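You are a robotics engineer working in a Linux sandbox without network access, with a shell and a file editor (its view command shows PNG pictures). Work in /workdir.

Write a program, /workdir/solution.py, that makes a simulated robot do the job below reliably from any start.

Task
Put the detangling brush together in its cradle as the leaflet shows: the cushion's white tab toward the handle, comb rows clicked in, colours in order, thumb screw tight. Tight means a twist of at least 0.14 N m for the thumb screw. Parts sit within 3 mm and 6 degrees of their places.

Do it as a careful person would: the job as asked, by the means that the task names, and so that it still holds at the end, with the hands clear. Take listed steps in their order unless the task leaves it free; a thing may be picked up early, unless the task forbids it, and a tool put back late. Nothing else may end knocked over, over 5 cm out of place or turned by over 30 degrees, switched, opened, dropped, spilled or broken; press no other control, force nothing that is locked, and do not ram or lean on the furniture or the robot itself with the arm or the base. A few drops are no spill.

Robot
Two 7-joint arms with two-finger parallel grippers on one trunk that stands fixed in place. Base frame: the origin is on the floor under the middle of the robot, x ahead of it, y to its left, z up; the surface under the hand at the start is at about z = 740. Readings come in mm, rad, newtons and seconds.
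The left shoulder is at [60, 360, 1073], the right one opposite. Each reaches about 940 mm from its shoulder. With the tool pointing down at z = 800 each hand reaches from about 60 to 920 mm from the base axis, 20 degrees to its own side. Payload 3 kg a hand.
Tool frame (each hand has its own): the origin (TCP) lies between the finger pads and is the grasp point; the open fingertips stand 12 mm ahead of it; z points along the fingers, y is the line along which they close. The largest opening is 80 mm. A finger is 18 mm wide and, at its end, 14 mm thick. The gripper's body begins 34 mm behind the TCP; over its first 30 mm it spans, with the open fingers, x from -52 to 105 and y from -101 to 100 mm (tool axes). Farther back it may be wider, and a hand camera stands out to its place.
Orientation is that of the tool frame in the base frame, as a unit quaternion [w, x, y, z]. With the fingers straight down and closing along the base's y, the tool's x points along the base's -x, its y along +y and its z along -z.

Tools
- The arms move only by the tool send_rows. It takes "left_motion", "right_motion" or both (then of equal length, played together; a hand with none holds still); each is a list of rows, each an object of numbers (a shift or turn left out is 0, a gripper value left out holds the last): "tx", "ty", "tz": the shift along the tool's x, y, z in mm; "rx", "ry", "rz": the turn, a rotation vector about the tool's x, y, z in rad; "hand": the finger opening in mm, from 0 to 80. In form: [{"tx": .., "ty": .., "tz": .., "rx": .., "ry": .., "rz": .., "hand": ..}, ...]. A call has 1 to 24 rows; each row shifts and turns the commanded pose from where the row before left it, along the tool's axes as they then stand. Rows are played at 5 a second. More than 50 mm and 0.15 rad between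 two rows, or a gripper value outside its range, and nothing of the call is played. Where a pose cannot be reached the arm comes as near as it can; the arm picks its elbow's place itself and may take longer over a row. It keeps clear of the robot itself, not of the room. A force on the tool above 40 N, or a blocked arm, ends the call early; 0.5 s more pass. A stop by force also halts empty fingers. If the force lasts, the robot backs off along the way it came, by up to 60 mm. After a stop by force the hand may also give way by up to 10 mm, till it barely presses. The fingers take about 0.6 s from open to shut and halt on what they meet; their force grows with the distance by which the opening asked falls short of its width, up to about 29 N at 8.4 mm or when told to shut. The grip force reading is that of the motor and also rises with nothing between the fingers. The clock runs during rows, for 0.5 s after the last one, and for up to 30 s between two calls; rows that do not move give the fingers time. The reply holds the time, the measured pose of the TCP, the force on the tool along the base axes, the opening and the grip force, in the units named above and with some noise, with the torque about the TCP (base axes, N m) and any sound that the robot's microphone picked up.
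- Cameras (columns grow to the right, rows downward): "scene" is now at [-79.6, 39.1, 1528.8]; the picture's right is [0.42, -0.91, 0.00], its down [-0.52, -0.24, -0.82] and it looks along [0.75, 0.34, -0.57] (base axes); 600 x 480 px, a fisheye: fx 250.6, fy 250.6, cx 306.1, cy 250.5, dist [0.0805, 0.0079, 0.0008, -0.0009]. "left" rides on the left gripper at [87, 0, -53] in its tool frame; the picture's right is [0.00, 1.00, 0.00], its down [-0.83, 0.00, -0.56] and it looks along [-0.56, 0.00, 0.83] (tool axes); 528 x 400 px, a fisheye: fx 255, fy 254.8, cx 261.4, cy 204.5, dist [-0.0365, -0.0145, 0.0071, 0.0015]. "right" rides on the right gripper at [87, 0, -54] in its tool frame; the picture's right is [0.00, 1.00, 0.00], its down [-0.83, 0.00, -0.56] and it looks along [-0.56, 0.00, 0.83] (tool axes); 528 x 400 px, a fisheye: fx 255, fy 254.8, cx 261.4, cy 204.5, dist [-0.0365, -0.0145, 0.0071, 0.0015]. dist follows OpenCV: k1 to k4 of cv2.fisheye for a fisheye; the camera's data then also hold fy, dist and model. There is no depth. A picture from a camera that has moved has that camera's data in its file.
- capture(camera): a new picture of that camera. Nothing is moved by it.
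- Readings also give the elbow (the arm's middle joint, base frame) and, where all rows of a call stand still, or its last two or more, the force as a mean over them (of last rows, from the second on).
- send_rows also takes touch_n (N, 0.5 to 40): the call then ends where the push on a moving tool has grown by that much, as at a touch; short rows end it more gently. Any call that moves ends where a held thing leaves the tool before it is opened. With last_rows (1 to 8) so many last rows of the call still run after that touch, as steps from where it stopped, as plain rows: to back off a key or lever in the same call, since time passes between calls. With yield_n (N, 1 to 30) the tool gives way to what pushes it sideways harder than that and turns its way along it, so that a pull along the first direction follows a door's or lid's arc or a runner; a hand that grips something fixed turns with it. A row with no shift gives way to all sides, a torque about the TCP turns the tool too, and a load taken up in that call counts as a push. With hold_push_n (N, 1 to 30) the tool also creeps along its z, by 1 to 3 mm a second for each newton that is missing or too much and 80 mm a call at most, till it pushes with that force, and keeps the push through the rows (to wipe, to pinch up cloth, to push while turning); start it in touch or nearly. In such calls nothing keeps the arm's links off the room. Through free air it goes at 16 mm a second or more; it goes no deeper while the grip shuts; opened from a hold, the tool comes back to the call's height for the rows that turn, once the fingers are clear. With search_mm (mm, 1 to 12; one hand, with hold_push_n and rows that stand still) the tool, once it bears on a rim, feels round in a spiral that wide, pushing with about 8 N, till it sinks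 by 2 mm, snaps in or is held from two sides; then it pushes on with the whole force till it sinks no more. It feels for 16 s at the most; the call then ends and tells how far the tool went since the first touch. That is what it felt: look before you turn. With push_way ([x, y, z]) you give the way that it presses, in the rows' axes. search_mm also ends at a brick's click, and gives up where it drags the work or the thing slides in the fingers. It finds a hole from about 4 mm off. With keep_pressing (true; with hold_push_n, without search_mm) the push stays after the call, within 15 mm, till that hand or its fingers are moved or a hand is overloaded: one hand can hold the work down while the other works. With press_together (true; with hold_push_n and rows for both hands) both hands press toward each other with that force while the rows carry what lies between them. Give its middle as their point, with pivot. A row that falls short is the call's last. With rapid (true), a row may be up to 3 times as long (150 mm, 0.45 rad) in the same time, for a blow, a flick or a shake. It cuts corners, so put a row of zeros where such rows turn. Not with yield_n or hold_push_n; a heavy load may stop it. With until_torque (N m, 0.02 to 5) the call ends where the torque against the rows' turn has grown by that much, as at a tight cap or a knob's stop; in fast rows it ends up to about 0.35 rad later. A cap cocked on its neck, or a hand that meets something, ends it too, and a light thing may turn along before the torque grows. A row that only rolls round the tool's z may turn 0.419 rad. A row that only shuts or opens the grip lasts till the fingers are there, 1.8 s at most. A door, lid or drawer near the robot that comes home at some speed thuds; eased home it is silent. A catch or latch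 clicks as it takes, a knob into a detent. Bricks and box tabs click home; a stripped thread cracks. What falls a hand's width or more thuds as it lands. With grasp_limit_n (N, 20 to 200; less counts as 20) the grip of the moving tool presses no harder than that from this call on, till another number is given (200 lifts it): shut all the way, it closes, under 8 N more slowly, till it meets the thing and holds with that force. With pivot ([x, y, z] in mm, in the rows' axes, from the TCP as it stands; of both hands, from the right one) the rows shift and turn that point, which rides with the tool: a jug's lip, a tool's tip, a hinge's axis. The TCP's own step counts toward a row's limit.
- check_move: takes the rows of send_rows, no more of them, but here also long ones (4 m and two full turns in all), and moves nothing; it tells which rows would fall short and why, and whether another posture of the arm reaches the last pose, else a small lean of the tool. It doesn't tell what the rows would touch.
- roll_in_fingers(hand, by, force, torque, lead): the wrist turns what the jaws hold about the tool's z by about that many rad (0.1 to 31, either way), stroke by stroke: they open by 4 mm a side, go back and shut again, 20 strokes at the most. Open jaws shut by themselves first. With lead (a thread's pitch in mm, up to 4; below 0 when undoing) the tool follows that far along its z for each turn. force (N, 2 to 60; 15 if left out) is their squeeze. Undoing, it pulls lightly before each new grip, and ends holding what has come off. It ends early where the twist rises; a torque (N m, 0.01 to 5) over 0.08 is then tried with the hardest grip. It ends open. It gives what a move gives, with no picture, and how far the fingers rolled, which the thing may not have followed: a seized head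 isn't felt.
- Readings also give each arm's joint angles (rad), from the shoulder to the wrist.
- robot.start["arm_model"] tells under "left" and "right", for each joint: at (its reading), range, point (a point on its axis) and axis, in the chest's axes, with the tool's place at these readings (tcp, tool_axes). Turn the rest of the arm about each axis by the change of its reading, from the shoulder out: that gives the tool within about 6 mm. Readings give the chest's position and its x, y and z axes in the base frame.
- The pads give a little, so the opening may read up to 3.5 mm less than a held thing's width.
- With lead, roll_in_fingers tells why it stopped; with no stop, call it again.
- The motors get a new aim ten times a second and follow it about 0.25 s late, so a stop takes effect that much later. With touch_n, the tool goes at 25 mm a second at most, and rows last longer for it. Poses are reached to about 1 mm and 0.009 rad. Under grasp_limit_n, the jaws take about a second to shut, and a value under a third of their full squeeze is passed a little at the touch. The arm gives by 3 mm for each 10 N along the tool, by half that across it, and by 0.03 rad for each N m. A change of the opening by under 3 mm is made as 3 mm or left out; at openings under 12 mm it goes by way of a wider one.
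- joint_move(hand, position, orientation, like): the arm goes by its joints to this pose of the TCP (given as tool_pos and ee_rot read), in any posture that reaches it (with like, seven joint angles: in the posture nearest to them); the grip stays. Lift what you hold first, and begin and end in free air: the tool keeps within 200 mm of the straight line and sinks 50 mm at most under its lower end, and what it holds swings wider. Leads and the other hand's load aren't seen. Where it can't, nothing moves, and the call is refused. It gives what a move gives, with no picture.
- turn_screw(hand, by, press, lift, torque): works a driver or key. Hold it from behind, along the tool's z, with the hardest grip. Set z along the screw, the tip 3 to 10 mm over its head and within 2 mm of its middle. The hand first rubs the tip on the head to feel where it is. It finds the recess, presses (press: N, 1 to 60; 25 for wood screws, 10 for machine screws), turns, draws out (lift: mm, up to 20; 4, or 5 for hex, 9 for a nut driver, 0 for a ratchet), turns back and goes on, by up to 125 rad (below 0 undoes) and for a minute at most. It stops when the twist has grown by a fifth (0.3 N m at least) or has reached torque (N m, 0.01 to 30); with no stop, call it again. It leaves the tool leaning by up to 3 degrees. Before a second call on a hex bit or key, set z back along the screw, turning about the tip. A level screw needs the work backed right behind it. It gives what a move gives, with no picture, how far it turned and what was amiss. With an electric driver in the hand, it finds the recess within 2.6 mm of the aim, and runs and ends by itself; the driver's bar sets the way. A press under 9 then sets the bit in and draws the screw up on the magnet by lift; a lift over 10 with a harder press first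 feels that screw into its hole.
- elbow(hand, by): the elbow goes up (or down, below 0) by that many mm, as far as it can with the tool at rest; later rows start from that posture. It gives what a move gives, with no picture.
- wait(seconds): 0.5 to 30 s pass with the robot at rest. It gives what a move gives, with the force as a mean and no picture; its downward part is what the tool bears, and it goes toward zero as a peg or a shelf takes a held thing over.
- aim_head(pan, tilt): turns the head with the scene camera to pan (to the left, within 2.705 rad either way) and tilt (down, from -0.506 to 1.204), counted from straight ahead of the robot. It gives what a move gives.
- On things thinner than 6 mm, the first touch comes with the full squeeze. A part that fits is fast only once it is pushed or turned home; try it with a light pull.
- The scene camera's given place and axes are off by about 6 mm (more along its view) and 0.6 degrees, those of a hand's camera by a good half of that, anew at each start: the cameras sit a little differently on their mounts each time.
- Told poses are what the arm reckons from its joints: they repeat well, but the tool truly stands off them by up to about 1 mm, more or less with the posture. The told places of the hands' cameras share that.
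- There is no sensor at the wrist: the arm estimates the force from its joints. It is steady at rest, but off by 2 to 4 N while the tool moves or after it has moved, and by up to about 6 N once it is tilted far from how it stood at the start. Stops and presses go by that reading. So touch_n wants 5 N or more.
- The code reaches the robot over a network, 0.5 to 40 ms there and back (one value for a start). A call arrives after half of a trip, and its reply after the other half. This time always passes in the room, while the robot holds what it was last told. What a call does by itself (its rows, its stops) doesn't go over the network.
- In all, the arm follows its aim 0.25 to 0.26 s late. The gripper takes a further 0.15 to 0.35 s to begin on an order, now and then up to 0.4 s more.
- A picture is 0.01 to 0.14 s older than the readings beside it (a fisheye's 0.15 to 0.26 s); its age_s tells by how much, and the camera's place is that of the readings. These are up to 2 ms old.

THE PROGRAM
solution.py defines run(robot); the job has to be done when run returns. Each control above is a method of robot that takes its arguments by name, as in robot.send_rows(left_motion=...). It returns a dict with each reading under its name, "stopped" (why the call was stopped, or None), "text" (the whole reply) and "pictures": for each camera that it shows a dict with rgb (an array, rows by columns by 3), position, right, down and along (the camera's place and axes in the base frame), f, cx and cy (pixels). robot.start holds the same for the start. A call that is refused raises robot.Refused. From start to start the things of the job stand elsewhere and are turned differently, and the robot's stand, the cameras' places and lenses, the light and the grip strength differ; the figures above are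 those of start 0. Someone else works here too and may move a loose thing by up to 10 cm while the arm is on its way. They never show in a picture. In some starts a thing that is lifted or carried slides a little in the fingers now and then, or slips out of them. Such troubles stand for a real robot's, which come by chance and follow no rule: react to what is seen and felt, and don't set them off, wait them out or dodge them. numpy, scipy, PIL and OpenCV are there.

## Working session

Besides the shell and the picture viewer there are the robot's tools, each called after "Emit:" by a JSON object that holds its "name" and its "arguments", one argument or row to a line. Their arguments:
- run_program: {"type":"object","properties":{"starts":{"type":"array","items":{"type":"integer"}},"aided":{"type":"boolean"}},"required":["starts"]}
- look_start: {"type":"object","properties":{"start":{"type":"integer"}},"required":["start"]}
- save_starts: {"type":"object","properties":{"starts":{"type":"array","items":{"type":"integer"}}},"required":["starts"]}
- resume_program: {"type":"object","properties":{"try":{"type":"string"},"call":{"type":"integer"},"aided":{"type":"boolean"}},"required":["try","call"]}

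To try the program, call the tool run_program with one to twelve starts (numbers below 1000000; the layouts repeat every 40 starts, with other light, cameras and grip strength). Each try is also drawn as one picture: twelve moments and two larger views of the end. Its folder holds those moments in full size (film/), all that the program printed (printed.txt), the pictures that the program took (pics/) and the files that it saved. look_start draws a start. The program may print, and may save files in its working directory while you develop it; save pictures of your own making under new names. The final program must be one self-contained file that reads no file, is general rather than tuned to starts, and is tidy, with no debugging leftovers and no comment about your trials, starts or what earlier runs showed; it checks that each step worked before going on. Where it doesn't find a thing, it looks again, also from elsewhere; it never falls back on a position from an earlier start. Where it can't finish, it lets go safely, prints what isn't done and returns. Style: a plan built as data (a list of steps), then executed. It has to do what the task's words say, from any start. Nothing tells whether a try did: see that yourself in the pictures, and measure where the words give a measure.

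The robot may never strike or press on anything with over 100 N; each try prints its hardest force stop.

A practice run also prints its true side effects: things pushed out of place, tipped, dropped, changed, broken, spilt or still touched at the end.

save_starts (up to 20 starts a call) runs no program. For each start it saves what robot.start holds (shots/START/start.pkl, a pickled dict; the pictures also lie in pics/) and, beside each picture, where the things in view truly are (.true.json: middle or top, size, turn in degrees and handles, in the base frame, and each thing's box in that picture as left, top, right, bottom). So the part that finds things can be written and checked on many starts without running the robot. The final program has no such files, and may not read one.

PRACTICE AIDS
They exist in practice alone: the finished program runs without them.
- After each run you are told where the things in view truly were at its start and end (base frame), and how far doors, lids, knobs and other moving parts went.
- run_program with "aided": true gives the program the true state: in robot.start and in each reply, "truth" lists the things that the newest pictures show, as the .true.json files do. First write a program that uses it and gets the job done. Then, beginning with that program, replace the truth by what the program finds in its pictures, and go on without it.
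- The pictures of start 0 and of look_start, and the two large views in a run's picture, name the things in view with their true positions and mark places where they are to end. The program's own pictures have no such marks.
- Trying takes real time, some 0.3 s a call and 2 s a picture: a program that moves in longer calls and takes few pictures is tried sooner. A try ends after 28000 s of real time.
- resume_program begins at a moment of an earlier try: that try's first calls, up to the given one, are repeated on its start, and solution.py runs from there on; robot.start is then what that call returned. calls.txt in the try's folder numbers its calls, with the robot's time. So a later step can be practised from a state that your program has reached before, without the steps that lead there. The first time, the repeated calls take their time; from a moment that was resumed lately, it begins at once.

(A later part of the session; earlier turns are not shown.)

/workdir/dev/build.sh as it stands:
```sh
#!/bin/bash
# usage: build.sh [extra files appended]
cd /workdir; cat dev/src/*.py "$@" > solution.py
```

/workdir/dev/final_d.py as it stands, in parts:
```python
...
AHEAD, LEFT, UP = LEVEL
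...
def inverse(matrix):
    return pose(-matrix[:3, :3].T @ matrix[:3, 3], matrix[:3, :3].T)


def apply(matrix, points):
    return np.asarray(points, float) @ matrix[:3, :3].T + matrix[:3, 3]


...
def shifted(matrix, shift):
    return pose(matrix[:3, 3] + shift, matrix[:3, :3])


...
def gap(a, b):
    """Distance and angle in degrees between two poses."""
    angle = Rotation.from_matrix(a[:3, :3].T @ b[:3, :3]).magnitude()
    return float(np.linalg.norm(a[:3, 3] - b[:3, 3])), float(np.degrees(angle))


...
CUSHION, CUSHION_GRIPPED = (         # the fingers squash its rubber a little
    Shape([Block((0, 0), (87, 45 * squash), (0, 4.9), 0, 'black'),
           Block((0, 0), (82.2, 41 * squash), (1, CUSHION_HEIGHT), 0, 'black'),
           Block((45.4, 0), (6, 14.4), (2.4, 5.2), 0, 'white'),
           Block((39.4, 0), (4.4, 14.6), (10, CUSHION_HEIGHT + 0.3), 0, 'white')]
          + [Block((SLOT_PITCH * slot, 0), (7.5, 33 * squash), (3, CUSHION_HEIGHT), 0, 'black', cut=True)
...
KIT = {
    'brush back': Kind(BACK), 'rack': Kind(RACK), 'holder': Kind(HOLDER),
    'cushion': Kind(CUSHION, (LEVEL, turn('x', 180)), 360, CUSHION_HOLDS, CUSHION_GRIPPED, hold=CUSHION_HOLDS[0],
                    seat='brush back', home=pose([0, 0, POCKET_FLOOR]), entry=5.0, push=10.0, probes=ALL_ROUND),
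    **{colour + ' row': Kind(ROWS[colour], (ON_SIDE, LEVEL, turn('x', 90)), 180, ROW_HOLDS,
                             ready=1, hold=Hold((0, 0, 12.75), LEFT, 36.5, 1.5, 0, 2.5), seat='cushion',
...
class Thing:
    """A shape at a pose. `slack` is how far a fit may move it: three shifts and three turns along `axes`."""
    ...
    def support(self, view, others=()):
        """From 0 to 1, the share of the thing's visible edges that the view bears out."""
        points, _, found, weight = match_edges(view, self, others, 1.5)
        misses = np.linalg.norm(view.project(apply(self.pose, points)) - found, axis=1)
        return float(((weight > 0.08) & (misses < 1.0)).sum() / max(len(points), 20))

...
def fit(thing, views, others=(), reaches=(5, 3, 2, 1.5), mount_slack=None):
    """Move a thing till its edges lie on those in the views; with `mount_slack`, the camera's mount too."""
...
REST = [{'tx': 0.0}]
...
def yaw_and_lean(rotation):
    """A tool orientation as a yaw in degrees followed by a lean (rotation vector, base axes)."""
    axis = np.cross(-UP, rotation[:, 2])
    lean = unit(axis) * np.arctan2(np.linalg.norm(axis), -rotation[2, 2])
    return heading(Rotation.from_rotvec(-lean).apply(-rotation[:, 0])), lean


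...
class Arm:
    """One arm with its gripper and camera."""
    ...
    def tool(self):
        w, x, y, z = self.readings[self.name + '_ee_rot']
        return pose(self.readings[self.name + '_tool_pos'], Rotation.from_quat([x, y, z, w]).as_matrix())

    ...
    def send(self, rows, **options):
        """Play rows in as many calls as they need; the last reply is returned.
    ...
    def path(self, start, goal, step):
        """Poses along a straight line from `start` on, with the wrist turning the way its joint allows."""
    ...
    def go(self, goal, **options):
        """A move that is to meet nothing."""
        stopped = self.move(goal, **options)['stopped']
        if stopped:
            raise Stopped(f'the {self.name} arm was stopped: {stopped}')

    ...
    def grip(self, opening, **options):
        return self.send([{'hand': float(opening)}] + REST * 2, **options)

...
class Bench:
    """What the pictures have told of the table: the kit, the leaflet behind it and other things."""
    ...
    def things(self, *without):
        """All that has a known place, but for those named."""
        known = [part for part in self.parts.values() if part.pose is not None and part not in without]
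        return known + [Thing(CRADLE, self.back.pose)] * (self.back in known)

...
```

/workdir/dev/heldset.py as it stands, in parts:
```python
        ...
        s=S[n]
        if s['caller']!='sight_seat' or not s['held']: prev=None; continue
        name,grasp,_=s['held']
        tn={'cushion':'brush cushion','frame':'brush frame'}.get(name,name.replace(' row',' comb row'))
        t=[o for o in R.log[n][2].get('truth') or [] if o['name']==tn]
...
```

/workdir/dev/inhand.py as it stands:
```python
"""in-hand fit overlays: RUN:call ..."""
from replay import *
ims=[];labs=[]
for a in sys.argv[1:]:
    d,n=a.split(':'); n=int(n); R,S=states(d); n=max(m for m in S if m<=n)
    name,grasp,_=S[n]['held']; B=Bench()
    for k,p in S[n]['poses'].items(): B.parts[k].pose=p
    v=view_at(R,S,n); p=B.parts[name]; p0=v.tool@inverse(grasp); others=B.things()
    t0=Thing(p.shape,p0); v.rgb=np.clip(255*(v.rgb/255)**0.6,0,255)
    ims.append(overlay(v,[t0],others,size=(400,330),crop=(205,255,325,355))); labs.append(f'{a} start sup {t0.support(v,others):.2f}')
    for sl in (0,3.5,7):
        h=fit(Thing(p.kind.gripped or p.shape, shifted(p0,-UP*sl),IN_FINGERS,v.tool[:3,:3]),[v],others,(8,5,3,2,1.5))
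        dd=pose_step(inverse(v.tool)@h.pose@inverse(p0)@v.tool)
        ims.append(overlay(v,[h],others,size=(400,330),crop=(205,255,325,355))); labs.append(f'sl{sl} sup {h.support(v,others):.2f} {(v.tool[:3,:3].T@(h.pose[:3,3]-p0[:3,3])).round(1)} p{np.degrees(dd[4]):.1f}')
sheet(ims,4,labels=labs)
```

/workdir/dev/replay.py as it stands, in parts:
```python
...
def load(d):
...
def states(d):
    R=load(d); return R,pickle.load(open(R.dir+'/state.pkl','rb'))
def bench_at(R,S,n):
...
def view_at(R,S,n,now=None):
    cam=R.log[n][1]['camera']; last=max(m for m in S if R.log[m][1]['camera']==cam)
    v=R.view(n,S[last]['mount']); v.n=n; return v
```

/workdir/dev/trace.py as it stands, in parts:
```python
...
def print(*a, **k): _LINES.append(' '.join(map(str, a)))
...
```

```bash
cd /workdir && cat > dev/heldtest.py <<'EOF'
"""variants of the in-hand fit on logged looks; usage: heldtest.py part(0/1) kind"""
from replay import *
H=[o for o in pickle.load(open('/tmp/held.pkl','rb')) if sys.argv[2] in o['name'] and o['truth']]
runs=sorted({o['run'] for o in H})[int(sys.argv[1])::2]
VAR={'now':[2,2,2,.02,.1,.02],'p.01':[2,2,2,.02,.01,.02],'p.003':[2,2,2,.02,.003,.02],'x.3':[.3,2,2,.02,.003,.02],'x.15':[.15,2,2,.02,.003,.02]}
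out=[]
for d in runs:
    R,S=states(d)
    for o in [o for o in H if o['run']==d]:
        n=o['n']; B=Bench()
        for k,p in S[n]['poses'].items(): B.parts[k].pose=p
        v=view_at(R,S,n); p=B.parts[o['name']]; others=B.things(); taken=v.tool@inverse(o['g0']); res={}
        for k,sl in VAR.items():
            fits=[fit(Thing(p.kind.gripped or p.shape,shifted(taken,UP*-s),sl,v.tool[:3,:3]),[v],others,(8,5,3,2,1.5)) for s in (0,3.5)]
            res[k]=[(h.support(v,others),h.pose) for h in fits]
        out.append(dict(o,taken=taken,res=res))
pickle.dump(out,open(f'/tmp/heldres{sys.argv[1]}.pkl','wb'))
EOF
export OMP_NUM_THREADS=1 OPENBLAS_NUM_THREADS=1; (time (./py dev/heldtest.py 0 row & ./py dev/heldtest.py 1 row; wait)) 2>&1 | tail -5
```

```text
real	4m11.070s
user	8m2.128s
sys	0m1.231s
```

```bash
cd /workdir && cat > dev/heldeval.py <<'EOF'
from replay import *
import collections
O=[o for k in (0,1) for o in pickle.load(open(f'/tmp/heldres{k}.pkl','rb'))]
print(len(O))
for k in O[0]['res']:
  for pen in (0.03,0.06):
    E=[]
    for o in O:
        sup,P=max(o['res'][k],key=lambda e:e[0]-pen*gap(e[1],o['taken'])[0]); sh=KIT[o['name']].shape
        A=o['tool'][:3,:3].T; tc=np.array(o['truth']['centre'])
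        Rm=o['taken'][:3,:3]; foot_true=tc-Rm@sh.box.mean(0)
        slid=(A@(tc-apply(o['taken'],sh.box.mean(0))))[2]
        E.append([*(A@(P[:3,3]-foot_true)),gap(P,o['taken'])[0],slid,sup,o['first']])
    E=np.array(E); ok=E[:,4]<2
    # remove each run's mean (arm offset)
    runs=np.array([o['run'] for o in O]); C=E[:,:3].copy()
    for r in set(runs): C[runs==r]-=np.median(C[runs==r],axis=0)
    print(k,pen,'mean',E[:,:3].mean(0).round(2),'std',E[:,:3].std(0).round(2),'in-run std',C.std(0).round(2),'|x| 95/99/max',np.percentile(abs(E[:,0]-E[:,0].mean()),[95,99,100]).round(1),'false slid',int((E[ok,3]>3.3).sum()),'z err when slid',E[~ok,2].round(1).min(),E[~ok,2].round(1).max(),'sup5',np.percentile(E[:,5],[0,5,50]).round(2))
EOF
./py dev/heldeval.py
```

```text
741
now 0.03 mean [-0.43 -0.06  0.07] std [0.93 0.83 0.63] in-run std [0.63 0.31 0.47] |x| 95/99/max [1.8 2.6 3. ] false slid 4 z err when slid -2.0 0.8 sup5 [0.33 0.6  0.79]
now 0.06 mean [-0.39 -0.06  0.03] std [0.9  0.83 0.59] in-run std [0.58 0.31 0.44] |x| 95/99/max [1.7 2.5 3.1] false slid 2 z err when slid -2.0 0.8 sup5 [0.33 0.6  0.79]
p.01 0.03 mean [-0.45 -0.08  0.24] std [0.87 0.84 0.6 ] in-run std [0.54 0.31 0.45] |x| 95/99/max [1.7 2.2 2.8] false slid 2 z err when slid -1.3 0.9 sup5 [0.32 0.57 0.77]
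p.01 0.06 mean [-0.43 -0.08  0.22] std [0.87 0.84 0.59] in-run std [0.54 0.31 0.43] |x| 95/99/max [1.7 2.2 2.8] false slid 2 z err when slid -1.3 0.9 sup5 [0.32 0.57 0.77]
p.003 0.03 mean [-0.44 -0.08  0.24] std [0.86 0.84 0.6 ] in-run std [0.54 0.31 0.45] |x| 95/99/max [1.6 2.2 2.6] false slid 2 z err when slid -1.3 1.0 sup5 [0.31 0.57 0.76]
p.003 0.06 mean [-0.43 -0.08  0.23] std [0.86 0.84 0.59] in-run std [0.54 0.31 0.44] |x| 95/99/max [1.6 2.2 2.5] false slid 2 z err when slid -1.3 1.0 sup5 [0.31 0.57 0.76]
x.3 0.03 mean [ 0.06 -0.07 -0.06] std [0.78 0.83 0.6 ] in-run std [0.48 0.31 0.44] |x| 95/99/max [1.5 1.9 2.2] false slid 0 z err when slid -1.7 0.6 sup5 [0.28 0.55 0.76]
x.3 0.06 mean [ 0.06 -0.07 -0.07] std [0.78 0.83 0.6 ] in-run std [0.48 0.31 0.43] |x| 95/99/max [1.5 1.9 2.2] false slid 0 z err when slid -1.7 0.6 sup5 [0.28 0.55 0.76]
x.15 0.03 mean [ 0.1  -0.06 -0.07] std [0.79 0.83 0.66] in-run std [0.49 0.31 0.49] |x| 95/99/max [1.5 1.9 2.3] false slid 1 z err when slid -1.8 0.5 sup5 [0.28 0.55 0.76]
x.15 0.06 mean [ 0.1  -0.06 -0.09] std [0.79 0.83 0.6 ] in-run std [0.49 0.31 0.44] |x| 95/99/max [1.5 1.9 2.3] false slid 0 z err when slid -1.8 0.5 sup5 [0.28 0.55 0.76]
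```

```bash
cd /workdir; grep -l "did not click" runs/*/trace.txt runs/*/printed.txt 2>/dev/null; echo; for f in runs/0[2-4]*/trace.txt; do grep -H -B3 -A3 "search_mm" $f | grep -A3 -B3 "'hold_push_n': 24.0, 'search" ; done | cut -c1-290 | head -120
```

```text
runs/020_start23/trace.txt
runs/047_start197/printed.txt

runs/020_start17/trace.txt-   #144 sight: inhand [-0.9   0.7  -0.68] [0.  1.1 0.1] back [ 0.12 -0.41] seat [-0.49  0.53] home [590.8 100.2 782.4]
runs/020_start17/trace.txt-   #148 sight: inhand [ 0.   -0.23  0.42] [-0.2 -0.4  0.2] back [-0.1   0.39] seat [-0.32  0.53] home [590.9 100.3 782.8]
runs/020_start17/trace.txt-      #150 send_rows {'touch_n': 6.0} [591.4, 100.6, 788.9] F [-1.1, 0.2, -0.6] op 35.9 ['stopped in row 12 (right hand): TOUCH']
runs/020_start17/trace.txt:      #151 send_rows {'hold_push_n': 24.0, 'search_mm': 3} [590.2, 98.9, 783.2] F [-0.2, -0.2, 2.3] op 35.9 ['the right tool went since the first touch: [-1.4, -1.5, -0.8]', 'heard: snap', 'stopped in row 6 (right hand): it sank and bears again, or is held from t
runs/020_start17/trace.txt-   #155 sits -> True red row [591.2 100.3 776.1] r1/0  err [ 0.2  1.3 -0.9] ttilt 0
runs/020_start17/trace.txt-   #162 inspect -> orange row [799.5   2.4 744. ] r0/0 ov 0.78 sup 0.77 nv2 err [-0.5  0.4  0. ] ttilt 90
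runs/020_start17/trace.txt-#162 t249 approach shift left w36.5 m5.0 lean 20 orange row [799.5   2.4 744. ] r0/0 ov 0.78 sup 0.77 nv2 err [-0.5  0.4  0. ] ttilt 90
runs/020_start22/trace.txt-   #368 sight: inhand [-0.64 -0.45  0.28] [0.2 1.3 0.4] back [ 0.04 -0.34] seat [-0.43  0.46] home [592.   53.1 783.5]
runs/020_start22/trace.txt-   #372 sight: inhand [ 0.58 -0.67 -0.58] [-0.5 -0.9  0.3] back [-0.09  0.09] seat [-0.34  0.5 ] home [592.5  53.3 782.9]
runs/020_start22/trace.txt-      #374 send_rows {'touch_n': 6.0} [592.6, 53.9, 789.5] F [0.5, -2.4, -0.7] op 36.0 ['stopped in row 11 (right hand): TOUCH']
runs/020_start22/trace.txt:      #375 send_rows {'hold_push_n': 24.0, 'search_mm': 3} [591.5, 51.1, 783.7] F [2.7, -0.6, 3.4] op 35.6 ['the right tool went since the first touch: [-1.2, -2.7, -0.9]', 'heard: snap', 'stopped in row 6 (right hand): it sank and bears again, or is held from tw
runs/020_start22/trace.txt-   #379 sits -> True green row [591.5  53.3 776.6] r1/0  err [-0.5  2.3 -0.4] ttilt 0
runs/020_start22/trace.txt-   #385 inspect -> blue row [ 653.6 -188.8  744.4] r0/0 ov 0.88 sup 0.78 nv3 err [-0.4  0.2  0.4] ttilt 90
runs/020_start22/trace.txt-#385 t586 approach shift right w36.5 m5.0 lean 0 blue row [ 653.6 -188.8  744.4] r0/0 ov 0.88 sup 0.78 nv3 err [-0.4  0.2  0.4] ttilt 90
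runs/020_start23/trace.txt-   #285 sight: inhand [ 0.01 -0.46 -0.17] [0.2 1.3 0.1] back [ 0.01 -0.14] seat [-0.49  0.39] home [592.1  19.6 782.7]
runs/020_start23/trace.txt-   #289 sight: inhand [ 0.65  0.44 -0.49] [-0.1 -0.  -0.2] back [0.16 0.09] seat [-0.39  0.59] home [592.   20.2 782.2]
runs/020_start23/trace.txt-      #291 send_rows {'touch_n': 6.0} [592.7, 20.5, 789.1] F [0.3, -2.0, 0.7] op 35.9 ['stopped in row 11 (right hand): TOUCH']
runs/020_start23/trace.txt:      #292 send_rows {'hold_push_n': 24.0, 'search_mm': 3} [590.6, 17.6, 783.4] F [1.4, -1.8, 2.0] op 35.9 ['the right tool went since the first touch: [-1.8, -2.7, -0.8]', 'heard: snap', 'stopped in row 6 (right hand): it sank and bears again, or is held from tw
runs/020_start23/trace.txt-   #296 sits -> False yellow row [591.8  18.6 776.5] r1/0  err [ 1.8  1.6 -0.5] ttilt 0
runs/020_start23/trace.txt-   #299 sits -> False yellow row [591.8  18.6 776.5] r1/0  err [ 1.8  1.6 -0.5] ttilt 0
runs/020_start23/trace.txt-click the yellow comb row in: the yellow row does not sit in its place
--
runs/020_start23/trace.txt-   #322 sight: inhand [-0.64  0.06  0.19] [ 0.1  1.  -0.2] back [-0.05  0.27] seat [0. 0.] home [590.2  17.1 783.8]
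runs/020_start23/trace.txt-      #324 send_rows {'touch_n': 6.0} [590.5, 17.9, 784.4] F [-0.5, -1.9, 1.7] op 36.0 ['stopped in row 15 (right hand): TOUCH']
runs/020_start23/trace.txt-      #325 send_rows {'hold_push_n': 24.0} [591.3, 18.3, 783.8] F [-6.8, -6.7, 25.1] op 36.0 []
runs/020_start23/trace.txt:      #326 send_rows {'hold_push_n': 24.0, 'search_mm': 3} [590.7, 16.2, 783.7] F [0.6, -0.1, 2.5] op 36.0 ['the right tool went since the first touch: [-0.7, -2.2, 0.1]', 'stopped in row 6 (right hand): it sank and bears again, or is held from two sides']
runs/020_start23/trace.txt-      #327 send_rows {'hold_push_n': 30} [591.7, 17.3, 783.2] F [-5.8, -6.7, 30.1] op 36.0 []
runs/020_start23/trace.txt-click the yellow comb row in: the yellow row did not click in
runs/020_start23/trace.txt-#327 t539 recover op 36.0 held True
--
runs/020_start23/trace.txt-   #348 sight: inhand [-0.01 -0.5  -3.67] [0.2 2.7 0.2] back [-0.08 -0.98] seat [0. 0.] home [590.6  18.7 782. ]
runs/020_start23/trace.txt-   #352 sight: inhand [ 0.37  0.71 -0.67] [ 0.2  0.4 -0.3] back [ 0.47 -0.36] seat [-0.  0.] home [590.4  18.9 781.3]
runs/020_start23/trace.txt-      #355 send_rows {'hold_push_n': 24.0} [591.6, 20.0, 777.4] F [-1.4, -4.9, 21.5] op 36.2 []
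runs/020_start23/trace.txt:      #356 send_rows {'hold_push_n': 24.0, 'search_mm': 3} [592.3, 16.5, 777.8] F [2.9, -2.8, 8.3] op 36.2 ['the right tool went since the first touch: [0.6, -3.4, 0.2]']
runs/020_start23/trace.txt-      #357 send_rows {'hold_push_n': 30} [592.8, 18.0, 774.4] F [-4.1, -4.3, 29.0] op 36.2 []
runs/020_start23/trace.txt-click the yellow comb row in: the yellow row did not click in
runs/020_start23/trace.txt-#357 t597 recover op 36.2 held True
runs/021_start24/trace.txt-   #260 sight: inhand [ 0.02 -1.33  0.05] [-0.1  0.6  0.2] back [-0.96  0.18] seat [-0.14  0.44] home [641.2  16.6 783.4]
runs/021_start24/trace.txt-   #264 sight: inhand [ 0.78  0.34 -0.38] [ 0.2 -1.3 -0.1] back [0.19 0.02] seat [-0.03  0.55] home [641.2  16.7 782.9]
runs/021_start24/trace.txt-      #266 send_rows {'touch_n': 6.0} [641.8, 17.0, 790.4] F [0.1, 0.4, 0.3] op 36.0 ['stopped in row 9 (right hand): TOUCH']
runs/021_start24/trace.txt:      #267 send_rows {'hold_push_n': 24.0, 'search_mm': 3} [640.6, 15.2, 783.0] F [-0.2, -1.3, 1.8] op 36.0 ['the right tool went since the first touch: [-0.6, -1.8, -1.3]', 'heard: snap', 'stopped in row 6 (right hand): it sank and bears again, or is held from t
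runs/021_start24/trace.txt-   #271 sits -> True yellow row [640.3  18.6 776.4] r1/0  err [-1.7  0.6 -0.6] ttilt 0
runs/021_start24/trace.txt-   #278 inspect -> green row [ 778.7 -149.2  744.2] r0/0 ov 0.94 sup 0.72 nv3 err [-1.3 -0.2  0.2] ttilt 90
runs/021_start24/trace.txt-#278 t420 approach shift right w36.5 m3.5 lean 0 green row [ 778.7 -149.2  744.2] r0/0 ov 0.94 sup 0.72 nv3 err [-1.3 -0.2  0.2] ttilt 90
runs/021_start34/trace.txt-   #280 sight: inhand [-0.26  0.74 -0.31] [0.1 0.9 0.5] back [-0.05  0.02] seat [-0.59  0.4 ] home [641.9  17.4 783. ]
runs/021_start34/trace.txt-   #284 sight: inhand [-0.26 -0.04 -0.32] [-0.1  0.4  0.5] back [0.07 0.35] seat [-0.54  0.52] home [642.1  17.5 782.7]
runs/021_start34/trace.txt-      #286 send_rows {'touch_n': 6.0} [642.6, 17.9, 789.9] F [-1.8, 1.8, -1.2] op 36.0 ['stopped in row 10 (right hand): TOUCH']
runs/021_start34/trace.txt:      #287 send_rows {'hold_push_n': 24.0, 'search_mm': 3} [640.4, 15.4, 783.7] F [0.7, 3.2, -0.9] op 35.9 ['the right tool went since the first touch: [-2.2, -2.4, -1.0]', 'heard: snap', 'stopped in row 6 (right hand): it sank and bears again, or is held from tw
runs/021_start34/trace.txt-   #291 sits -> False yellow row [642.9  19.4 776.6] r1/0  err [ 2.9  2.4 -0.4] ttilt 0
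runs/021_start34/trace.txt-   #294 sits -> True yellow row [642.9  19.4 776.6] r1/0  err [ 2.9  2.4 -0.4] ttilt 0
runs/021_start34/trace.txt-   #303 inspect -> green row [716.7   9.2 744.4] r0/0 ov 0.96 sup 0.96 nv3 err [0.7 0.2 0.4] ttilt 90
runs/022_start15/trace.txt-   #516 sight: inhand [-0.37  0.05 -0.29] [-0.1  2.4  0. ] back [-0.13 -0.13] seat [-0.24 -0.38] home [592.3 -65.8 783.2]
runs/022_start15/trace.txt-   #520 sight: inhand [ 0.27 -0.   -0.3 ] [-0.1  0.8  0.3] back [-0.15  0.26] seat [0.05 0.35] home [592.3 -65.2 782.9]
runs/022_start15/trace.txt-      #522 send_rows {'touch_n': 6.0} [592.7, -65.5, 790.7] F [-2.5, 1.2, 1.2] op 36.1 ['stopped in row 8 (right hand): TOUCH']
runs/022_start15/trace.txt:      #523 send_rows {'hold_push_n': 24.0, 'search_mm': 3} [592.3, -69.2, 784.2] F [-1.1, 1.3, -0.1] op 36.1 ['the right tool went since the first touch: [-0.5, -3.2, -1.0]', 'heard: snap', 'stopped in row 6 (right hand): it sank and bears again, or is held from 
runs/022_start15/trace.txt-   #527 sits -> True blue row [591.4 -65.4 776.8] r1/0  err [ 1.4 -0.4 -0.2] ttilt 0
runs/022_start15/trace.txt-   #537 inspect -> frame [682.2 129.3 744.7] r0/0 ov 0.84 sup 0.84 nv3 err [-0.8 -0.7  0.7] ttilt 0
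runs/022_start15/trace.txt-#537 t887 approach fit left w56 m5.0 lean 0 frame [682.2 129.3 744.7] r0/0 ov 0.84 sup 0.84 nv3 err [-0.8 -0.7  0.7] ttilt 0
runs/022_start24/trace.txt-   #385 sight: inhand [ 0.23 -0.36  0.12] [-0.2  0.4  0.1] back [-0.63 -0.05] seat [-0.3   0.43] home [640.6  16.8 783.5]
runs/022_start24/trace.txt-   #389 sight: inhand [ 0.82 -0.5  -0.5 ] [ 0.1 -1.   0.1] back [-0.28  0.1 ] seat [-0.26  0.43] home [640.9  17.3 783. ]
runs/022_start24/trace.txt-      #391 send_rows {'touch_n': 6.0} [641.5, 17.6, 789.9] F [-0.1, -0.8, 0.0] op 36.0 ['stopped in row 10 (right hand): TOUCH']
runs/022_start24/trace.txt:      #392 send_rows {'hold_push_n': 24.0, 'search_mm': 3} [640.2, 15.2, 783.5] F [0.9, -0.6, 1.6] op 36.0 ['the right tool went since the first touch: [-1.7, -2.2, -1.0]', 'heard: snap', 'stopped in row 6 (right hand): it sank and bears again, or is held from tw
runs/022_start24/trace.txt-   #396 sits -> True yellow row [639.7  16.8 776.4] r1/0  err [-0.3 -0.2 -0.6] ttilt 0
runs/022_start24/trace.txt-   #403 inspect -> green row [ 778.9 -149.6  744.2] r0/0 ov 0.90 sup 0.72 nv3 err [-1.1 -0.6  0.2] ttilt 90
runs/022_start24/trace.txt-#403 t636 approach shift right w36.5 m5.0 lean 0 green row [ 778.9 -149.6  744.2] r0/0 ov 0.90 sup 0.72 nv3 err [-1.1 -0.6  0.2] ttilt 90
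runs/022_start36/trace.txt-   #398 sight: inhand [-0.2   0.56  1.73] [ 0.1  1.9 -0.1] back [ 0.22 -0.  ] seat [-0.27  0.45] home [591.2  51.9 785. ]
runs/022_start36/trace.txt-   #402 sight: inhand [ 0.05 -0.21 -0.63] [ 0.  -0.3 -0.1] back [-0.42  0.25] seat [-0.34  0.67] home [591.1  52.1 784.3]
runs/022_start36/trace.txt-      #404 send_rows {'touch_n': 6.0} [591.7, 52.5, 791.7] F [-0.4, -1.6, -0.6] op 35.9 ['stopped in row 10 (right hand): TOUCH']
runs/022_start36/trace.txt:      #405 send_rows {'hold_push_n': 24.0, 'search_mm': 3} [590.8, 49.2, 785.7] F [0.8, 0.6, 0.4] op 35.9 ['the right tool went since the first touch: [-1.1, -3.0, -0.8]', 'heard: snap', 'stopped in row 6 (right hand): it sank and bears again, or is held from two
runs/022_start36/trace.txt-   #409 sits -> True green row [591.5  51.6 776.6] r1/0  err [ 0.5  0.6 -0.4] ttilt 0
runs/022_start36/trace.txt-   #420 inspect -> blue row [778.3 110.9 744.5] r0/0 ov 0.86 sup 0.53 nv3 err [ 0.3 -0.1  0.5] ttilt 90
runs/022_start36/trace.txt-#420 t714 approach shift left w32.5 m5.0 lean 0 blue row [778.3 110.9 744.5] r0/0 ov 0.86 sup 0.53 nv3 err [ 0.3 -0.1  0.5] ttilt 90
runs/023_start41/trace.txt-   #346 sight: inhand [ 0.08  0.16 -0.13] [-0.2  1.6 -0.2] back [-0.06  0.02] seat [-0.43  0.55] home [ 642.1 -148.3  783.4]
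runs/023_start41/trace.txt-   #350 sight: inhand [ 0.38 -0.09 -0.32] [ 0.1  0.6 -0.1] back [0.05 0.15] seat [-0.56  0.69] home [ 642.4 -147.4  783.1]
runs/023_start41/trace.txt-      #352 send_rows {'touch_n': 6.0} [642.5, -147.2, 790.0] F [-0.6, -0.6, 1.3] op 35.9 ['stopped in row 10 (right hand): TOUCH']
runs/023_start41/trace.txt:      #353 send_rows {'hold_push_n': 24.0, 'search_mm': 3} [640.0, -149.9, 784.3] F [0.9, -0.4, 3.4] op 35.9 ['the right tool went since the first touch: [-2.6, -2.2, -0.7]', 'heard: snap', 'stopped in row 6 (right hand): it sank and bears again, or is held from 
runs/023_start41/trace.txt-   #357 sits -> True green row [ 641.5 -147.6  776.6] r1/0  err [ 0.5  0.4 -0.4] ttilt 0
runs/023_start41/trace.txt-   #364 inspect -> blue row [ 604.2 -346.1  744.5] r0/0 ov 0.86 sup 0.97 nv3 err [ 0.2 -0.1  0.5] ttilt 90
runs/023_start41/trace.txt-#364 t600 approach shift right w36.5 m5.0 lean 0 blue row [ 604.2 -346.1  744.5] r0/0 ov 0.86 sup 0.97 nv3 err [ 0.2 -0.1  0.5] ttilt 90
runs/023_start47/trace.txt-   #450 sight: inhand [0.   0.38 2.17] [ 0.1 -0.4  0.2] back [-0.02 -0.01] seat [-0.3  -0.17] home [591.7 -64.5 785.3]
runs/023_start47/trace.txt-   #454 sight: inhand [ 0.15 -0.12  0.49] [0.  0.9 0. ] back [-0.3   0.11] seat [0.05 0.28] home [591.7 -64.2 785.8]
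runs/023_start47/trace.txt-      #456 send_rows {'touch_n': 6.0} [591.7, -64.1, 794.9] F [0.8, 0.4, 1.3] op 35.0 ['stopped in row 8 (right hand): TOUCH']
runs/023_start47/trace.txt:      #457 send_rows {'hold_push_n': 24.0, 'search_mm': 3} [589.8, -65.3, 791.4] F [0.2, -0.2, 0.6] op 35.4 ['the right tool went since the first touch: [-2.1, -1.1, -3.3]', 'heard: snap', 'stopped in row 6 (right hand): it sank and bears again, or is held from t
runs/023_start47/trace.txt-   #461 sits -> True blue row [590.8 -63.4 776.3] r1/0  err [ 0.8  1.6 -0.7] ttilt 0
runs/023_start47/trace.txt-   #472 inspect -> frame [724.2 103.8 744.1] r0/0 ov 0.75 sup 0.73 nv3 err [ 1.2 -0.2  0.1] ttilt 0
runs/023_start47/trace.txt-#472 t792 approach fit left w56 m5.0 lean 0 frame [724.2 103.8 744.1] r0/0 ov 0.75 sup 0.73 nv3 err [ 1.2 -0.2  0.1] ttilt 0
runs/023_start73/trace.txt-   #284 sight: inhand [ 0.06 -0.12 -0.02] [-0.1  0.1 -0.1] back [-0.1  -0.09] seat [-0.57  0.3 ] home [ 641.8 -134.   783.3]
runs/023_start73/trace.txt-   #288 sight: inhand [ 0.98  0.28 -0.53] [-0.1  0.   0. ] back [0.09 0.14] seat [-0.42  0.47] home [ 641.8 -133.   782.8]
runs/023_start73/trace.txt-      #290 send_rows {'touch_n': 6.0} [642.3, -133.3, 790.3] F [-0.8, 0.8, 1.4] op 35.9 ['stopped in row 10 (right hand): TOUCH']
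runs/023_start73/trace.txt:      #291 send_rows {'hold_push_n': 24.0, 'search_mm': 3} [640.3, -135.8, 783.8] F [-0.5, 0.7, 2.1] op 35.9 ['the right tool went since the first touch: [-2.2, -2.5, -0.7]', 'heard: snap', 'stopped in row 6 (right hand): it sank and bears again, or is held from 
runs/023_start73/trace.txt-   #295 sits -> True yellow row [ 640.4 -133.6  776.6] r1/0  err [ 0.4 -0.6 -0.4] ttilt 0
runs/023_start73/trace.txt-   #302 inspect -> green row [711.5  38.8 744.4] r0/0 ov 0.92 sup 0.79 nv3 err [-0.5 -1.2  0.4] ttilt 90
runs/023_start73/trace.txt-#302 t477 approach shift right w36.5 m5.0 lean 0 green row [711.5  38.8 744.4] r0/0 ov 0.92 sup 0.79 nv3 err [-0.5 -1.2  0.4] ttilt 90
runs/023_start76/trace.txt-   #307 sight: inhand [-0.01 -1.05  0.12] [0.  0.9 0.1] back [0.13 0.23] seat [-0.41  0.36] home [591.9  67.5 783.6]
runs/023_start76/trace.txt-   #311 sight: inhand [-0.07 -0.25 -0.06] [ 0.  -0.4  0.1] back [-0.13 -0.07] seat [-0.43  0.31] home [592.   67.2 783.6]
runs/023_start76/trace.txt-      #313 send_rows {'touch_n': 6.0} [592.2, 67.9, 788.6] F [1.0, -1.6, 0.5] op 35.8 ['stopped in row 15 (right hand): TOUCH']
runs/023_start76/trace.txt:      #314 send_rows {'hold_push_n': 24.0, 'search_mm': 3} [590.7, 65.5, 787.6] F [0.7, -0.3, 4.2] op 35.8 ['the right tool went since the first touch: [-1.4, -2.6, -0.9]', 'heard: snap', 'stopped in row 6 (right hand): it sank and bears again, or is held from tw
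runs/023_start76/trace.txt-   #318 sits -> True yellow row [590.1  67.  776.2] r1/0  err [-0.9  0.  -0.8] ttilt 0
runs/023_start76/trace.txt-   #330 inspect -> green row [634.5 226.6 744. ] r0/0 ov 0.96 sup 0.66 nv3 err [0.5 0.6 0. ] ttilt 90
runs/023_start76/trace.txt-#330 t546 approach shift left w36.5 m5.0 lean 0 green row [634.5 226.6 744. ] r0/0 ov 0.96 sup 0.66 nv3 err [0.5 0.6 0. ] ttilt 90
runs/023_start77/trace.txt-   #374 sight: inhand [-1.04 -0.2   0.46] [ 0.1  2.5 -0.2] back [0.18 0.18] seat [-0.34  0.32] home [ 591.9 -100.2  783.3]
runs/023_start77/trace.txt-   #378 sight: inhand [ 1.28 -0.37 -1.15] [-0.1  0.1 -0.3] back [-0.25  0.03] seat [-0.21  0.54] home [592.1 -99.  782.1]
runs/023_start77/trace.txt-      #380 send_rows {'touch_n': 6.0} [592.3, -99.1, 789.4] F [-0.5, -0.2, 0.0] op 35.9 ['stopped in row 11 (right hand): TOUCH']
runs/023_start77/trace.txt:      #381 send_rows {'hold_push_n': 24.0, 'search_mm': 3} [590.4, -102.5, 783.3] F [-0.4, 0.3, 0.3] op 35.9 ['the right tool went since the first touch: [-2.2, -2.8, -1.1]', 'heard: snap', 'stopped in row 6 (right hand): it sank and bears again, or is held from 
runs/023_start77/trace.txt-   #385 sits -> True green row [590.3 -99.2 776.4] r1/0  err [ 0.3 -0.2 -0.6] ttilt 0
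runs/023_start77/trace.txt-   #391 inspect -> blue row LOST true [753.0, -312.0, 744.0]
runs/023_start77/trace.txt-#391 t852 seek blue row
runs/023_start79/trace.txt-   #390 sight: inhand [-0.5  -0.61 -0.4 ] [-0.   1.   0.1] back [-0.11 -0.1 ] seat [-0.37  0.29] home [641.7   0.7 782.7]
runs/023_start79/trace.txt-   #394 sight: inhand [0.4  0.01 0.16] [ 0.2  0.8 -0. ] back [ 0.15 -0.06] seat [-0.41 -0.27] home [641.4   1.4 782.9]
runs/023_start79/trace.txt-      #396 send_rows {'touch_n': 6.0} [642.1, 0.7, 787.8] F [-0.1, -1.9, 2.3] op 36.0 ['stopped in row 14 (right hand): TOUCH']
runs/023_start79/trace.txt:      #397 send_rows {'hold_push_n': 24.0, 'search_mm': 3} [640.7, -1.4, 786.9] F [0.7, -1.8, 2.0] op 36.0 ['the right tool went since the first touch: [-1.2, -2.5, -0.9]', 'heard: snap', 'stopped in row 6 (right hand): it sank and bears again, or is held from tw
runs/023_start79/trace.txt-   #401 sits -> True green row [639.7   1.  776.3] r1/0  err [-1.3  0.  -0.7] ttilt 0
runs/023_start79/trace.txt-   #413 inspect -> blue row [742.8 221.2 744.2] r0/0 ov 0.84 sup 0.85 nv3 err [-0.2  1.2  0.2] ttilt 90
runs/023_start79/trace.txt-#413 t969 approach shift left w36.5 m5.0 lean 0 blue row [742.8 221.2 744.2] r0/0 ov 0.84 sup 0.85 nv3 err [-0.2  1.2  0.2] ttilt 90
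runs/025_start48/trace.txt-   #301 sight: inhand [-0.23  1.56 -0.38] [-0.1  1.2 -0.2] back [ 0.48 -0.27] seat [-0.59  0.46] home [592.6  66.9 782.6]
runs/025_start48/trace.txt-   #305 sight: inhand [ 0.13  0.24 -0.06] [ 0.1  0.3 -0.1] back [0.08 0.25] seat [-0.49  0.58] home [592.6  67.4 782.5]
runs/025_start48/trace.txt-      #307 send_rows {'touch_n': 6.0} [593.2, 67.7, 789.2] F [0.9, 0.7, -0.2] op 36.2 ['stopped in row 10 (right hand): TOUCH']
runs/025_start48/trace.txt:      #308 send_rows {'hold_push_n': 24.0, 'search_mm': 3} [592.4, 64.5, 782.9] F [-0.4, 1.2, 2.1] op 36.2 ['the right tool went since the first touch: [-0.7, -2.9, -1.4]', 'heard: snap', 'stopped in row 6 (right hand): it sank and bears again, or is held from tw
runs/025_start48/trace.txt-   #312 sits -> True yellow row [593.8  67.9 776.5] r1/0  err [ 1.8  0.9 -0.5] ttilt 0
runs/025_start48/trace.txt-   #319 inspect -> green row [ 559.3 -168.3  744.3] r0/0 ov 0.93 sup 0.65 nv3 err [ 2.3 -0.3  0.3] ttilt 90
```

```bash
cd /workdir && cat > dev/heldseq.py <<'EOF'
"""two-look in-hand fit variants, relative aim error along the brush, and the outcome"""
from replay import *
VAR={'now':[2,2,2,.02,.1,.02],'p.003':[2,2,2,.02,.003,.02],'x.6':[.6,2,2,.02,.003,.02],'x.3':[.3,2,2,.02,.003,.02]}
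out=[]
runs=sorted(d for d in glob.glob('/workdir/runs/0[2-4]*_start*') if os.path.exists(d+'/state.pkl') and int(d.split('/')[-1][:3])>=25 and not d.split('/')[-1].startswith(('028','046')))
for d in runs[int(sys.argv[1])::2]:
    R,S=states(d); ks=sorted(S)
    for a,b,c in zip(ks,ks[1:],ks[2:]):
        if not(S[a]['caller']==S[b]['caller']=='sight_seat' and S[a]['held'] and 'row' in S[a]['held'][0] and S[c]['caller']!='sight_seat'): continue
        name=S[a]['held'][0]; T={o['name']:o for o in R.log[b][2].get('truth') or []}
        tr,tc=T.get(name.replace(' row',' comb row')),T.get('brush cushion')
        if not(tr and tc) or not any('hold_push_n' in l[1] for l in R.log[b:c]): continue
        cam=R.log[a][1]['camera']; rim=any('search_mm' in l[1] for l in R.log[b:c]); res={}
        views=[view_at(R,S,n) for n in (a,b)]; sh=KIT[name].shape
        others=[]
        for n in (a,b):
            B=Bench()
            for k,p in S[n]['poses'].items(): B.parts[k].pose=p
            others.append(B.things())
        for k,sl in VAR.items():
            g=S[a]['held'][1]
            for v,oth in zip(views,others):
                taken=v.tool@inverse(g)
                fits=[fit(Thing(sh,shifted(taken,UP*-s),sl,v.tool[:3,:3]),[v],oth,(8,5,3,2,1.5)) for s in (0,3.5)]
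                h=max(fits,key=lambda h:h.support(v,oth)-0.03*gap(h.pose,taken)[0]); g=inverse(h.pose)@v.tool
            res[k]=h.pose
        out.append(dict(run=d,n=b,name=name,cam=cam,rim=rim,res=res,tr=tr,tc=tc,cushion=S[c]['poses']['cushion'],tool=views[1].tool,prior=views[1].tool@inverse(S[a]['held'][1])))
pickle.dump(out,open(f'/tmp/heldseq{sys.argv[1]}.pkl','wb'))
EOF
export OMP_NUM_THREADS=1 OPENBLAS_NUM_THREADS=1; (time (./py dev/heldseq.py 0 & ./py dev/heldseq.py 1; wait)) 2>&1 | tail -5
cat > dev/heldseq2.py <<'EOF'
from replay import *
O=[o for k in (0,1) for o in pickle.load(open(f'/tmp/heldseq{k}.pkl','rb'))]
rim=np.array([o['rim'] for o in O]); print(len(O),rim.sum())
for k in [*O[0]['res'],'prior']:
    E=[]
    for o in O:
        P=o['prior'] if k=='prior' else o['res'][k]; sh=KIT[o['name']].shape; C=o['cushion']
        foot=np.array(o['tr']['centre'])-UP*sh.box.mean(0)[2]; cm=apply(C,CUSHION.box.mean(0))
        # where the foot truly comes to lie from the slot, along the brush (+ = toward the handle) and across
        E.append(C[:3,:2].T@((foot-P[:3,3])-(np.array(o['tc']['centre'])-cm)))
    E=np.array(E); print(k,'mean',E.mean(0).round(2),'std',E.std(0).round(2),'pct',np.percentile(E[:,0],[0,1,5,95,99,100]).round(1),'| rim',E[rim].mean(0).round(2))
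    if k=='now':
        for lo in np.arange(-3,3.5,0.5):
            m=(E[:,0]>=lo)&(E[:,0]<lo+.5)
            if m.any(): print('   ',lo,m.sum(),rim[m].sum())
EOF
./py dev/heldseq2.py
```

```text
real	5m26.734s
user	10m34.955s
sys	0m1.613s
596 38
now mean [-0.06 -0.02] std [0.6  0.45] pct [-2.2 -1.5 -1.   0.9  1.4  2.3] | rim [-0.34  0.32]
    -2.5 2 0
    -2.0 6 2
    -1.5 28 4
    -1.0 101 9
    -0.5 178 13
    0.0 193 6
    0.5 69 3
    1.0 13 0
    1.5 2 0
    2.0 4 1
p.003 mean [ 0.06 -0.04] std [0.6  0.45] pct [-2.5 -1.7 -1.   1.   1.2  2.9] | rim [-0.1   0.31]
x.6 mean [-0.14 -0.04] std [0.63 0.45] pct [-2.6 -2.  -1.3  0.7  1.1  2. ] | rim [-0.15  0.31]
x.3 mean [-0.36 -0.03] std [0.7  0.45] pct [-2.9 -2.3 -1.6  0.7  1.1  1.8] | rim [-0.3   0.29]
prior mean [-0.52  0.12] std [0.75 0.82] pct [-3.1 -2.4 -1.8  0.6  1.1  1.7] | rim [-0.39  0.36]
```

```bash
cd /workdir && sed -i "s/^VAR=.*/VAR={'now':[2,2,2,.02,.1,.02],'p.003':[2,2,2,.02,.003,.02],'z.3':[2,2,.3,.02,.003,.02],'z.5':[2,2,.5,.02,.003,.02],'xz.5':[.5,2,.5,.02,.003,.02]}/" dev/heldseq.py && export OMP_NUM_THREADS=1 OPENBLAS_NUM_THREADS=1; (time (./py dev/heldseq.py 0 & ./py dev/heldseq.py 1; wait)) 2>&1 | tail -3
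cat >> dev/heldseq2.py <<'EOF'
    print('     worst',[(O[i]['run'][-12:],O[i]['n'],O[i]['name'][:3],round(float(E[i,0]),1)) for i in np.argsort(-abs(E[:,0]))[:5]])
EOF
./py dev/heldseq2.py | grep -v '^    [- ]*[0-9]'
```

```text
real	6m29.061s
user	12m37.088s
sys	0m1.257s
596 38
now mean [-0.06 -0.02] std [0.6  0.45] pct [-2.2 -1.5 -1.   0.9  1.4  2.3] | rim [-0.34  0.32]
     worst [('040_start165', 156, 'red', 2.3), ('031_start115', 301, 'yel', 2.2), ('/027_start81', 168, 'red', -2.2), ('040_start165', 660, 'blu', 2.2), ('048_start197', 471, 'blu', -2.2)]
p.003 mean [ 0.06 -0.04] std [0.6  0.45] pct [-2.5 -1.7 -1.   1.   1.2  2.9] | rim [-0.1   0.31]
     worst [('040_start165', 660, 'blu', 2.9), ('035_start127', 445, 'blu', -2.5), ('035_start127', 385, 'gre', -2.3), ('048_start197', 471, 'blu', -2.2), ('/027_start81', 168, 'red', -2.0)]
z.3 mean [-0.04 -0.04] std [0.64 0.45] pct [-2.8 -1.9 -1.3  0.9  1.3  1.7] | rim [-0.13  0.3 ]
     worst [('045_start183', 442, 'yel', -2.8), ('045_start183', 353, 'ora', -2.5), ('048_start197', 220, 'red', -2.0), ('/027_start84', 145, 'red', -2.0), ('/027_start81', 168, 'red', -2.0)]
z.5 mean [-0.02 -0.04] std [0.58 0.45] pct [-2.3 -1.7 -1.1  0.9  1.1  1.8] | rim [-0.17  0.31]
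     worst [('045_start183', 442, 'yel', -2.3), ('045_start183', 353, 'ora', -1.9), ('/027_start81', 168, 'red', -1.9), ('048_start197', 471, 'blu', -1.8), ('040_start165', 660, 'blu', 1.8)]
xz.5 mean [-0.21 -0.04] std [0.63 0.45] pct [-2.5 -2.  -1.4  0.7  1.   1.8] | rim [-0.17  0.3 ]
     worst [('/027_start81', 168, 'red', -2.5), ('035_start127', 254, 'ora', -2.4), ('029_start122', 152, 'red', -2.4), ('/027_start84', 145, 'red', -2.3), ('037_start154', 390, 'yel', -2.2)]
prior mean [-0.52  0.12] std [0.75 0.82] pct [-3.1 -2.4 -1.8  0.6  1.1  1.7] | rim [-0.39  0.36]
     worst [('/027_start81', 168, 'red', -3.1), ('037_start154', 390, 'yel', -3.0), ('/027_start84', 145, 'red', -2.8), ('035_start127', 254, 'ora', -2.8), ('029_start122', 152, 'red', -2.7)]
```

```bash
cd /workdir && cat > dev/jam.py <<'EOF'

# ======== dev: look at the jam, regrip, push ========
def run(robot):
    np.set_printoptions(suppress=True, precision=1)
    arm = Arm(robot, 'right', dict(robot.start))
    def say(w, r):
        print(w, arm.tool[:3, 3], 'lean', np.degrees(yaw_and_lean(arm.tool[:3, :3])[1]), 'F', r['right_contact_force'], 'op', arm.opening, [l for l in r['text'].splitlines() if l.startswith(('heard', 'stopped'))],
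              [(o['name'], o['centre'], o['tilt']) for o in r.get('truth') or [] if 'red' in o['name'] or 'cushion' in o['name']])
    say('start', robot.start)
    say('look', {**robot.start, **robot.capture(camera='right')})
    say('open', arm.grip(44)); say('look', {**arm.readings, **robot.capture(camera='right')})
    say('shut', arm.grip(0))
    say('push', arm.send(REST * 6, push_way=arm.downward, hold_push_n=30)); say('look', {**arm.readings, **robot.capture(camera='right')})
    say('open', arm.grip(44)); arm.go(shifted(arm.aim, UP * 40), step=10); say('look', {**arm.readings, **robot.capture(camera='right')})
EOF
dev/build.sh dev/jam.py
```

```text
(no output)
```

Emit:
{"name": "resume_program", "arguments": {
  "try": "047_start197",
  "call": 211,
  "aided": true
}}

```text
start 197: the program ran to its end; ended at 358 s after 10 calls; force stops 0; side effects: none; picture: runs/049_start197/film.png
truly, at the start (base frame, mm): brush cushion middle [631.0, 69.0, 746.0], turned -52.0 degrees; brush frame middle [755.0, 78.0, 744.0], turned 122.0 degrees; red comb row middle [405.0, 78.0, 744.0], turned 135.0 degrees; orange comb row middle [782.0, -102.0, 744.0], turned 24.0 degrees; yellow comb row middle [725.0, -236.0, 744.0], turned -132.0 degrees; green comb row middle [644.0, -296.0, 744.0], turned 60.0 degrees; blue comb row middle [753.0, -312.0, 744.0], turned -154.0 degrees; thumb screw middle [747.0, -176.0, 751.0], turned 171.0 degrees; thumb nut middle [566.0, -422.0, 747.0], turned -90.0 degrees; thumb nut middle [626.0, -422.0, 747.0], turned -90.0 degrees; crank middle [723.0, -413.0, 759.0], turned -5.0 degrees; mill stand middle [631.0, -552.0, 810.0], turned -90.0 degrees; brush back middle [591.0, -138.0, 755.0], turned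 -90.0 degrees; hair towel middle [702.0, 289.0, 761.0], its own corners [[778.0, 365.0, 743.0], [710.0, 308.0, 743.0], [563.0, 343.0, 778.0], [666.0, 167.0, 746.0]], 28% lying open; bridge bar middle [746.0, -552.0, 745.0], turned -87.0 degrees; coarse sieve middle [566.0, -702.0, 753.0], turned -90.0 degrees
truly, at the end (base frame, mm): brush cushion middle [591.0, -84.0, 763.0], turned -90.0 degrees; brush frame middle [755.0, 78.0, 744.0], turned 122.0 degrees; red comb row middle [591.0, -49.0, 777.0], turned -89.0 degrees; orange comb row middle [782.0, -102.0, 744.0], turned 24.0 degrees; yellow comb row middle [725.0, -236.0, 744.0], turned -132.0 degrees; green comb row middle [644.0, -296.0, 744.0], turned 60.0 degrees; blue comb row middle [753.0, -312.0, 744.0], turned -154.0 degrees; thumb screw middle [747.0, -176.0, 751.0], turned 171.0 degrees; brush back middle [591.0, -138.0, 755.0], turned -90.0 degrees; leaflet middle [933.0, -82.0, 873.0], turned -90.0 degrees; hair towel middle [702.0, 289.0, 761.0], its own corners [[778.0, 365.0, 743.0], [710.0, 308.0, 743.0], [563.0, 343.0, 778.0], [666.0, 167.0, 746.0]], 28% lying open; thumb nut middle [566.0, -422.0, 747.0], turned -90.0 degrees; thumb nut middle [626.0, -422.0, 747.0], turned -90.0 degrees; crank middle [723.0, -413.0, 759.0], turned -5.0 degrees
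start [593.  -49.5 783.2] lean [-7.8 -0.   0. ] F [-12.5, -6.4, 31.5] op 35.6 [] [('brush cushion', [592.0, -84.0, 763.0], 0), ('red comb row', [593.0, -48.0, 776.0], 6)]
look [593.  -49.5 783.2] lean [-7.8 -0.   0. ] F [-12.5, -6.4, 31.5] op 35.6 [] [('brush cushion', [592.0, -84.0, 763.0], 0), ('red comb row', [593.0, -48.0, 776.0], 6)]
open [592.4 -49.5 785. ] lean [-7.8 -0.   0. ] F [-0.2, 0.1, -1.6] op 43.9 [] [('brush cushion', [592.0, -84.0, 763.0], 0), ('red comb row', [592.0, -50.0, 778.0], 0)]
look [592.4 -49.5 785. ] lean [-7.8 -0.   0. ] F [-0.2, 0.1, -1.6] op 43.9 [] [('brush cushion', [592.0, -84.0, 763.0], 0), ('red comb row', [592.0, -50.0, 778.0], 0)]
shut [592.4 -49.5 785. ] lean [-7.8 -0.   0. ] F [0.0, 0.2, -1.6] op 36.0 [] [('brush cushion', [592.0, -84.0, 763.0], 0), ('red comb row', [592.0, -50.0, 778.0], 0)]
push [592.3 -48.7 783.1] lean [-7.7  0.   0. ] F [-13.7, -5.6, 29.4] op 36.0 ['heard: snap'] [('brush cushion', [592.0, -84.0, 763.0], 0), ('red comb row', [592.0, -49.0, 776.0], 0)]
look [592.3 -48.7 783.1] lean [-7.7  0.   0. ] F [-13.7, -5.6, 29.4] op 36.0 [] [('brush cushion', [592.0, -84.0, 763.0], 0), ('red comb row', [592.0, -49.0, 776.0], 0)]
open [591.9 -48.7 783.8] lean [-7.7  0.   0. ] F [-1.6, 0.5, -2.6] op 43.9 [] [('brush cushion', [591.0, -84.0, 763.0], 0), ('red comb row', [591.0, -49.0, 777.0], 0)]
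look [592.7 -49.9 808.2] lean [-8.2  0.4  0. ] F [-1.4, 0.9, -0.8] op 43.9 [] [('brush cushion', [591.0, -84.0, 763.0], 0), ('red comb row', [591.0, -49.0, 777.0], 0)]
```

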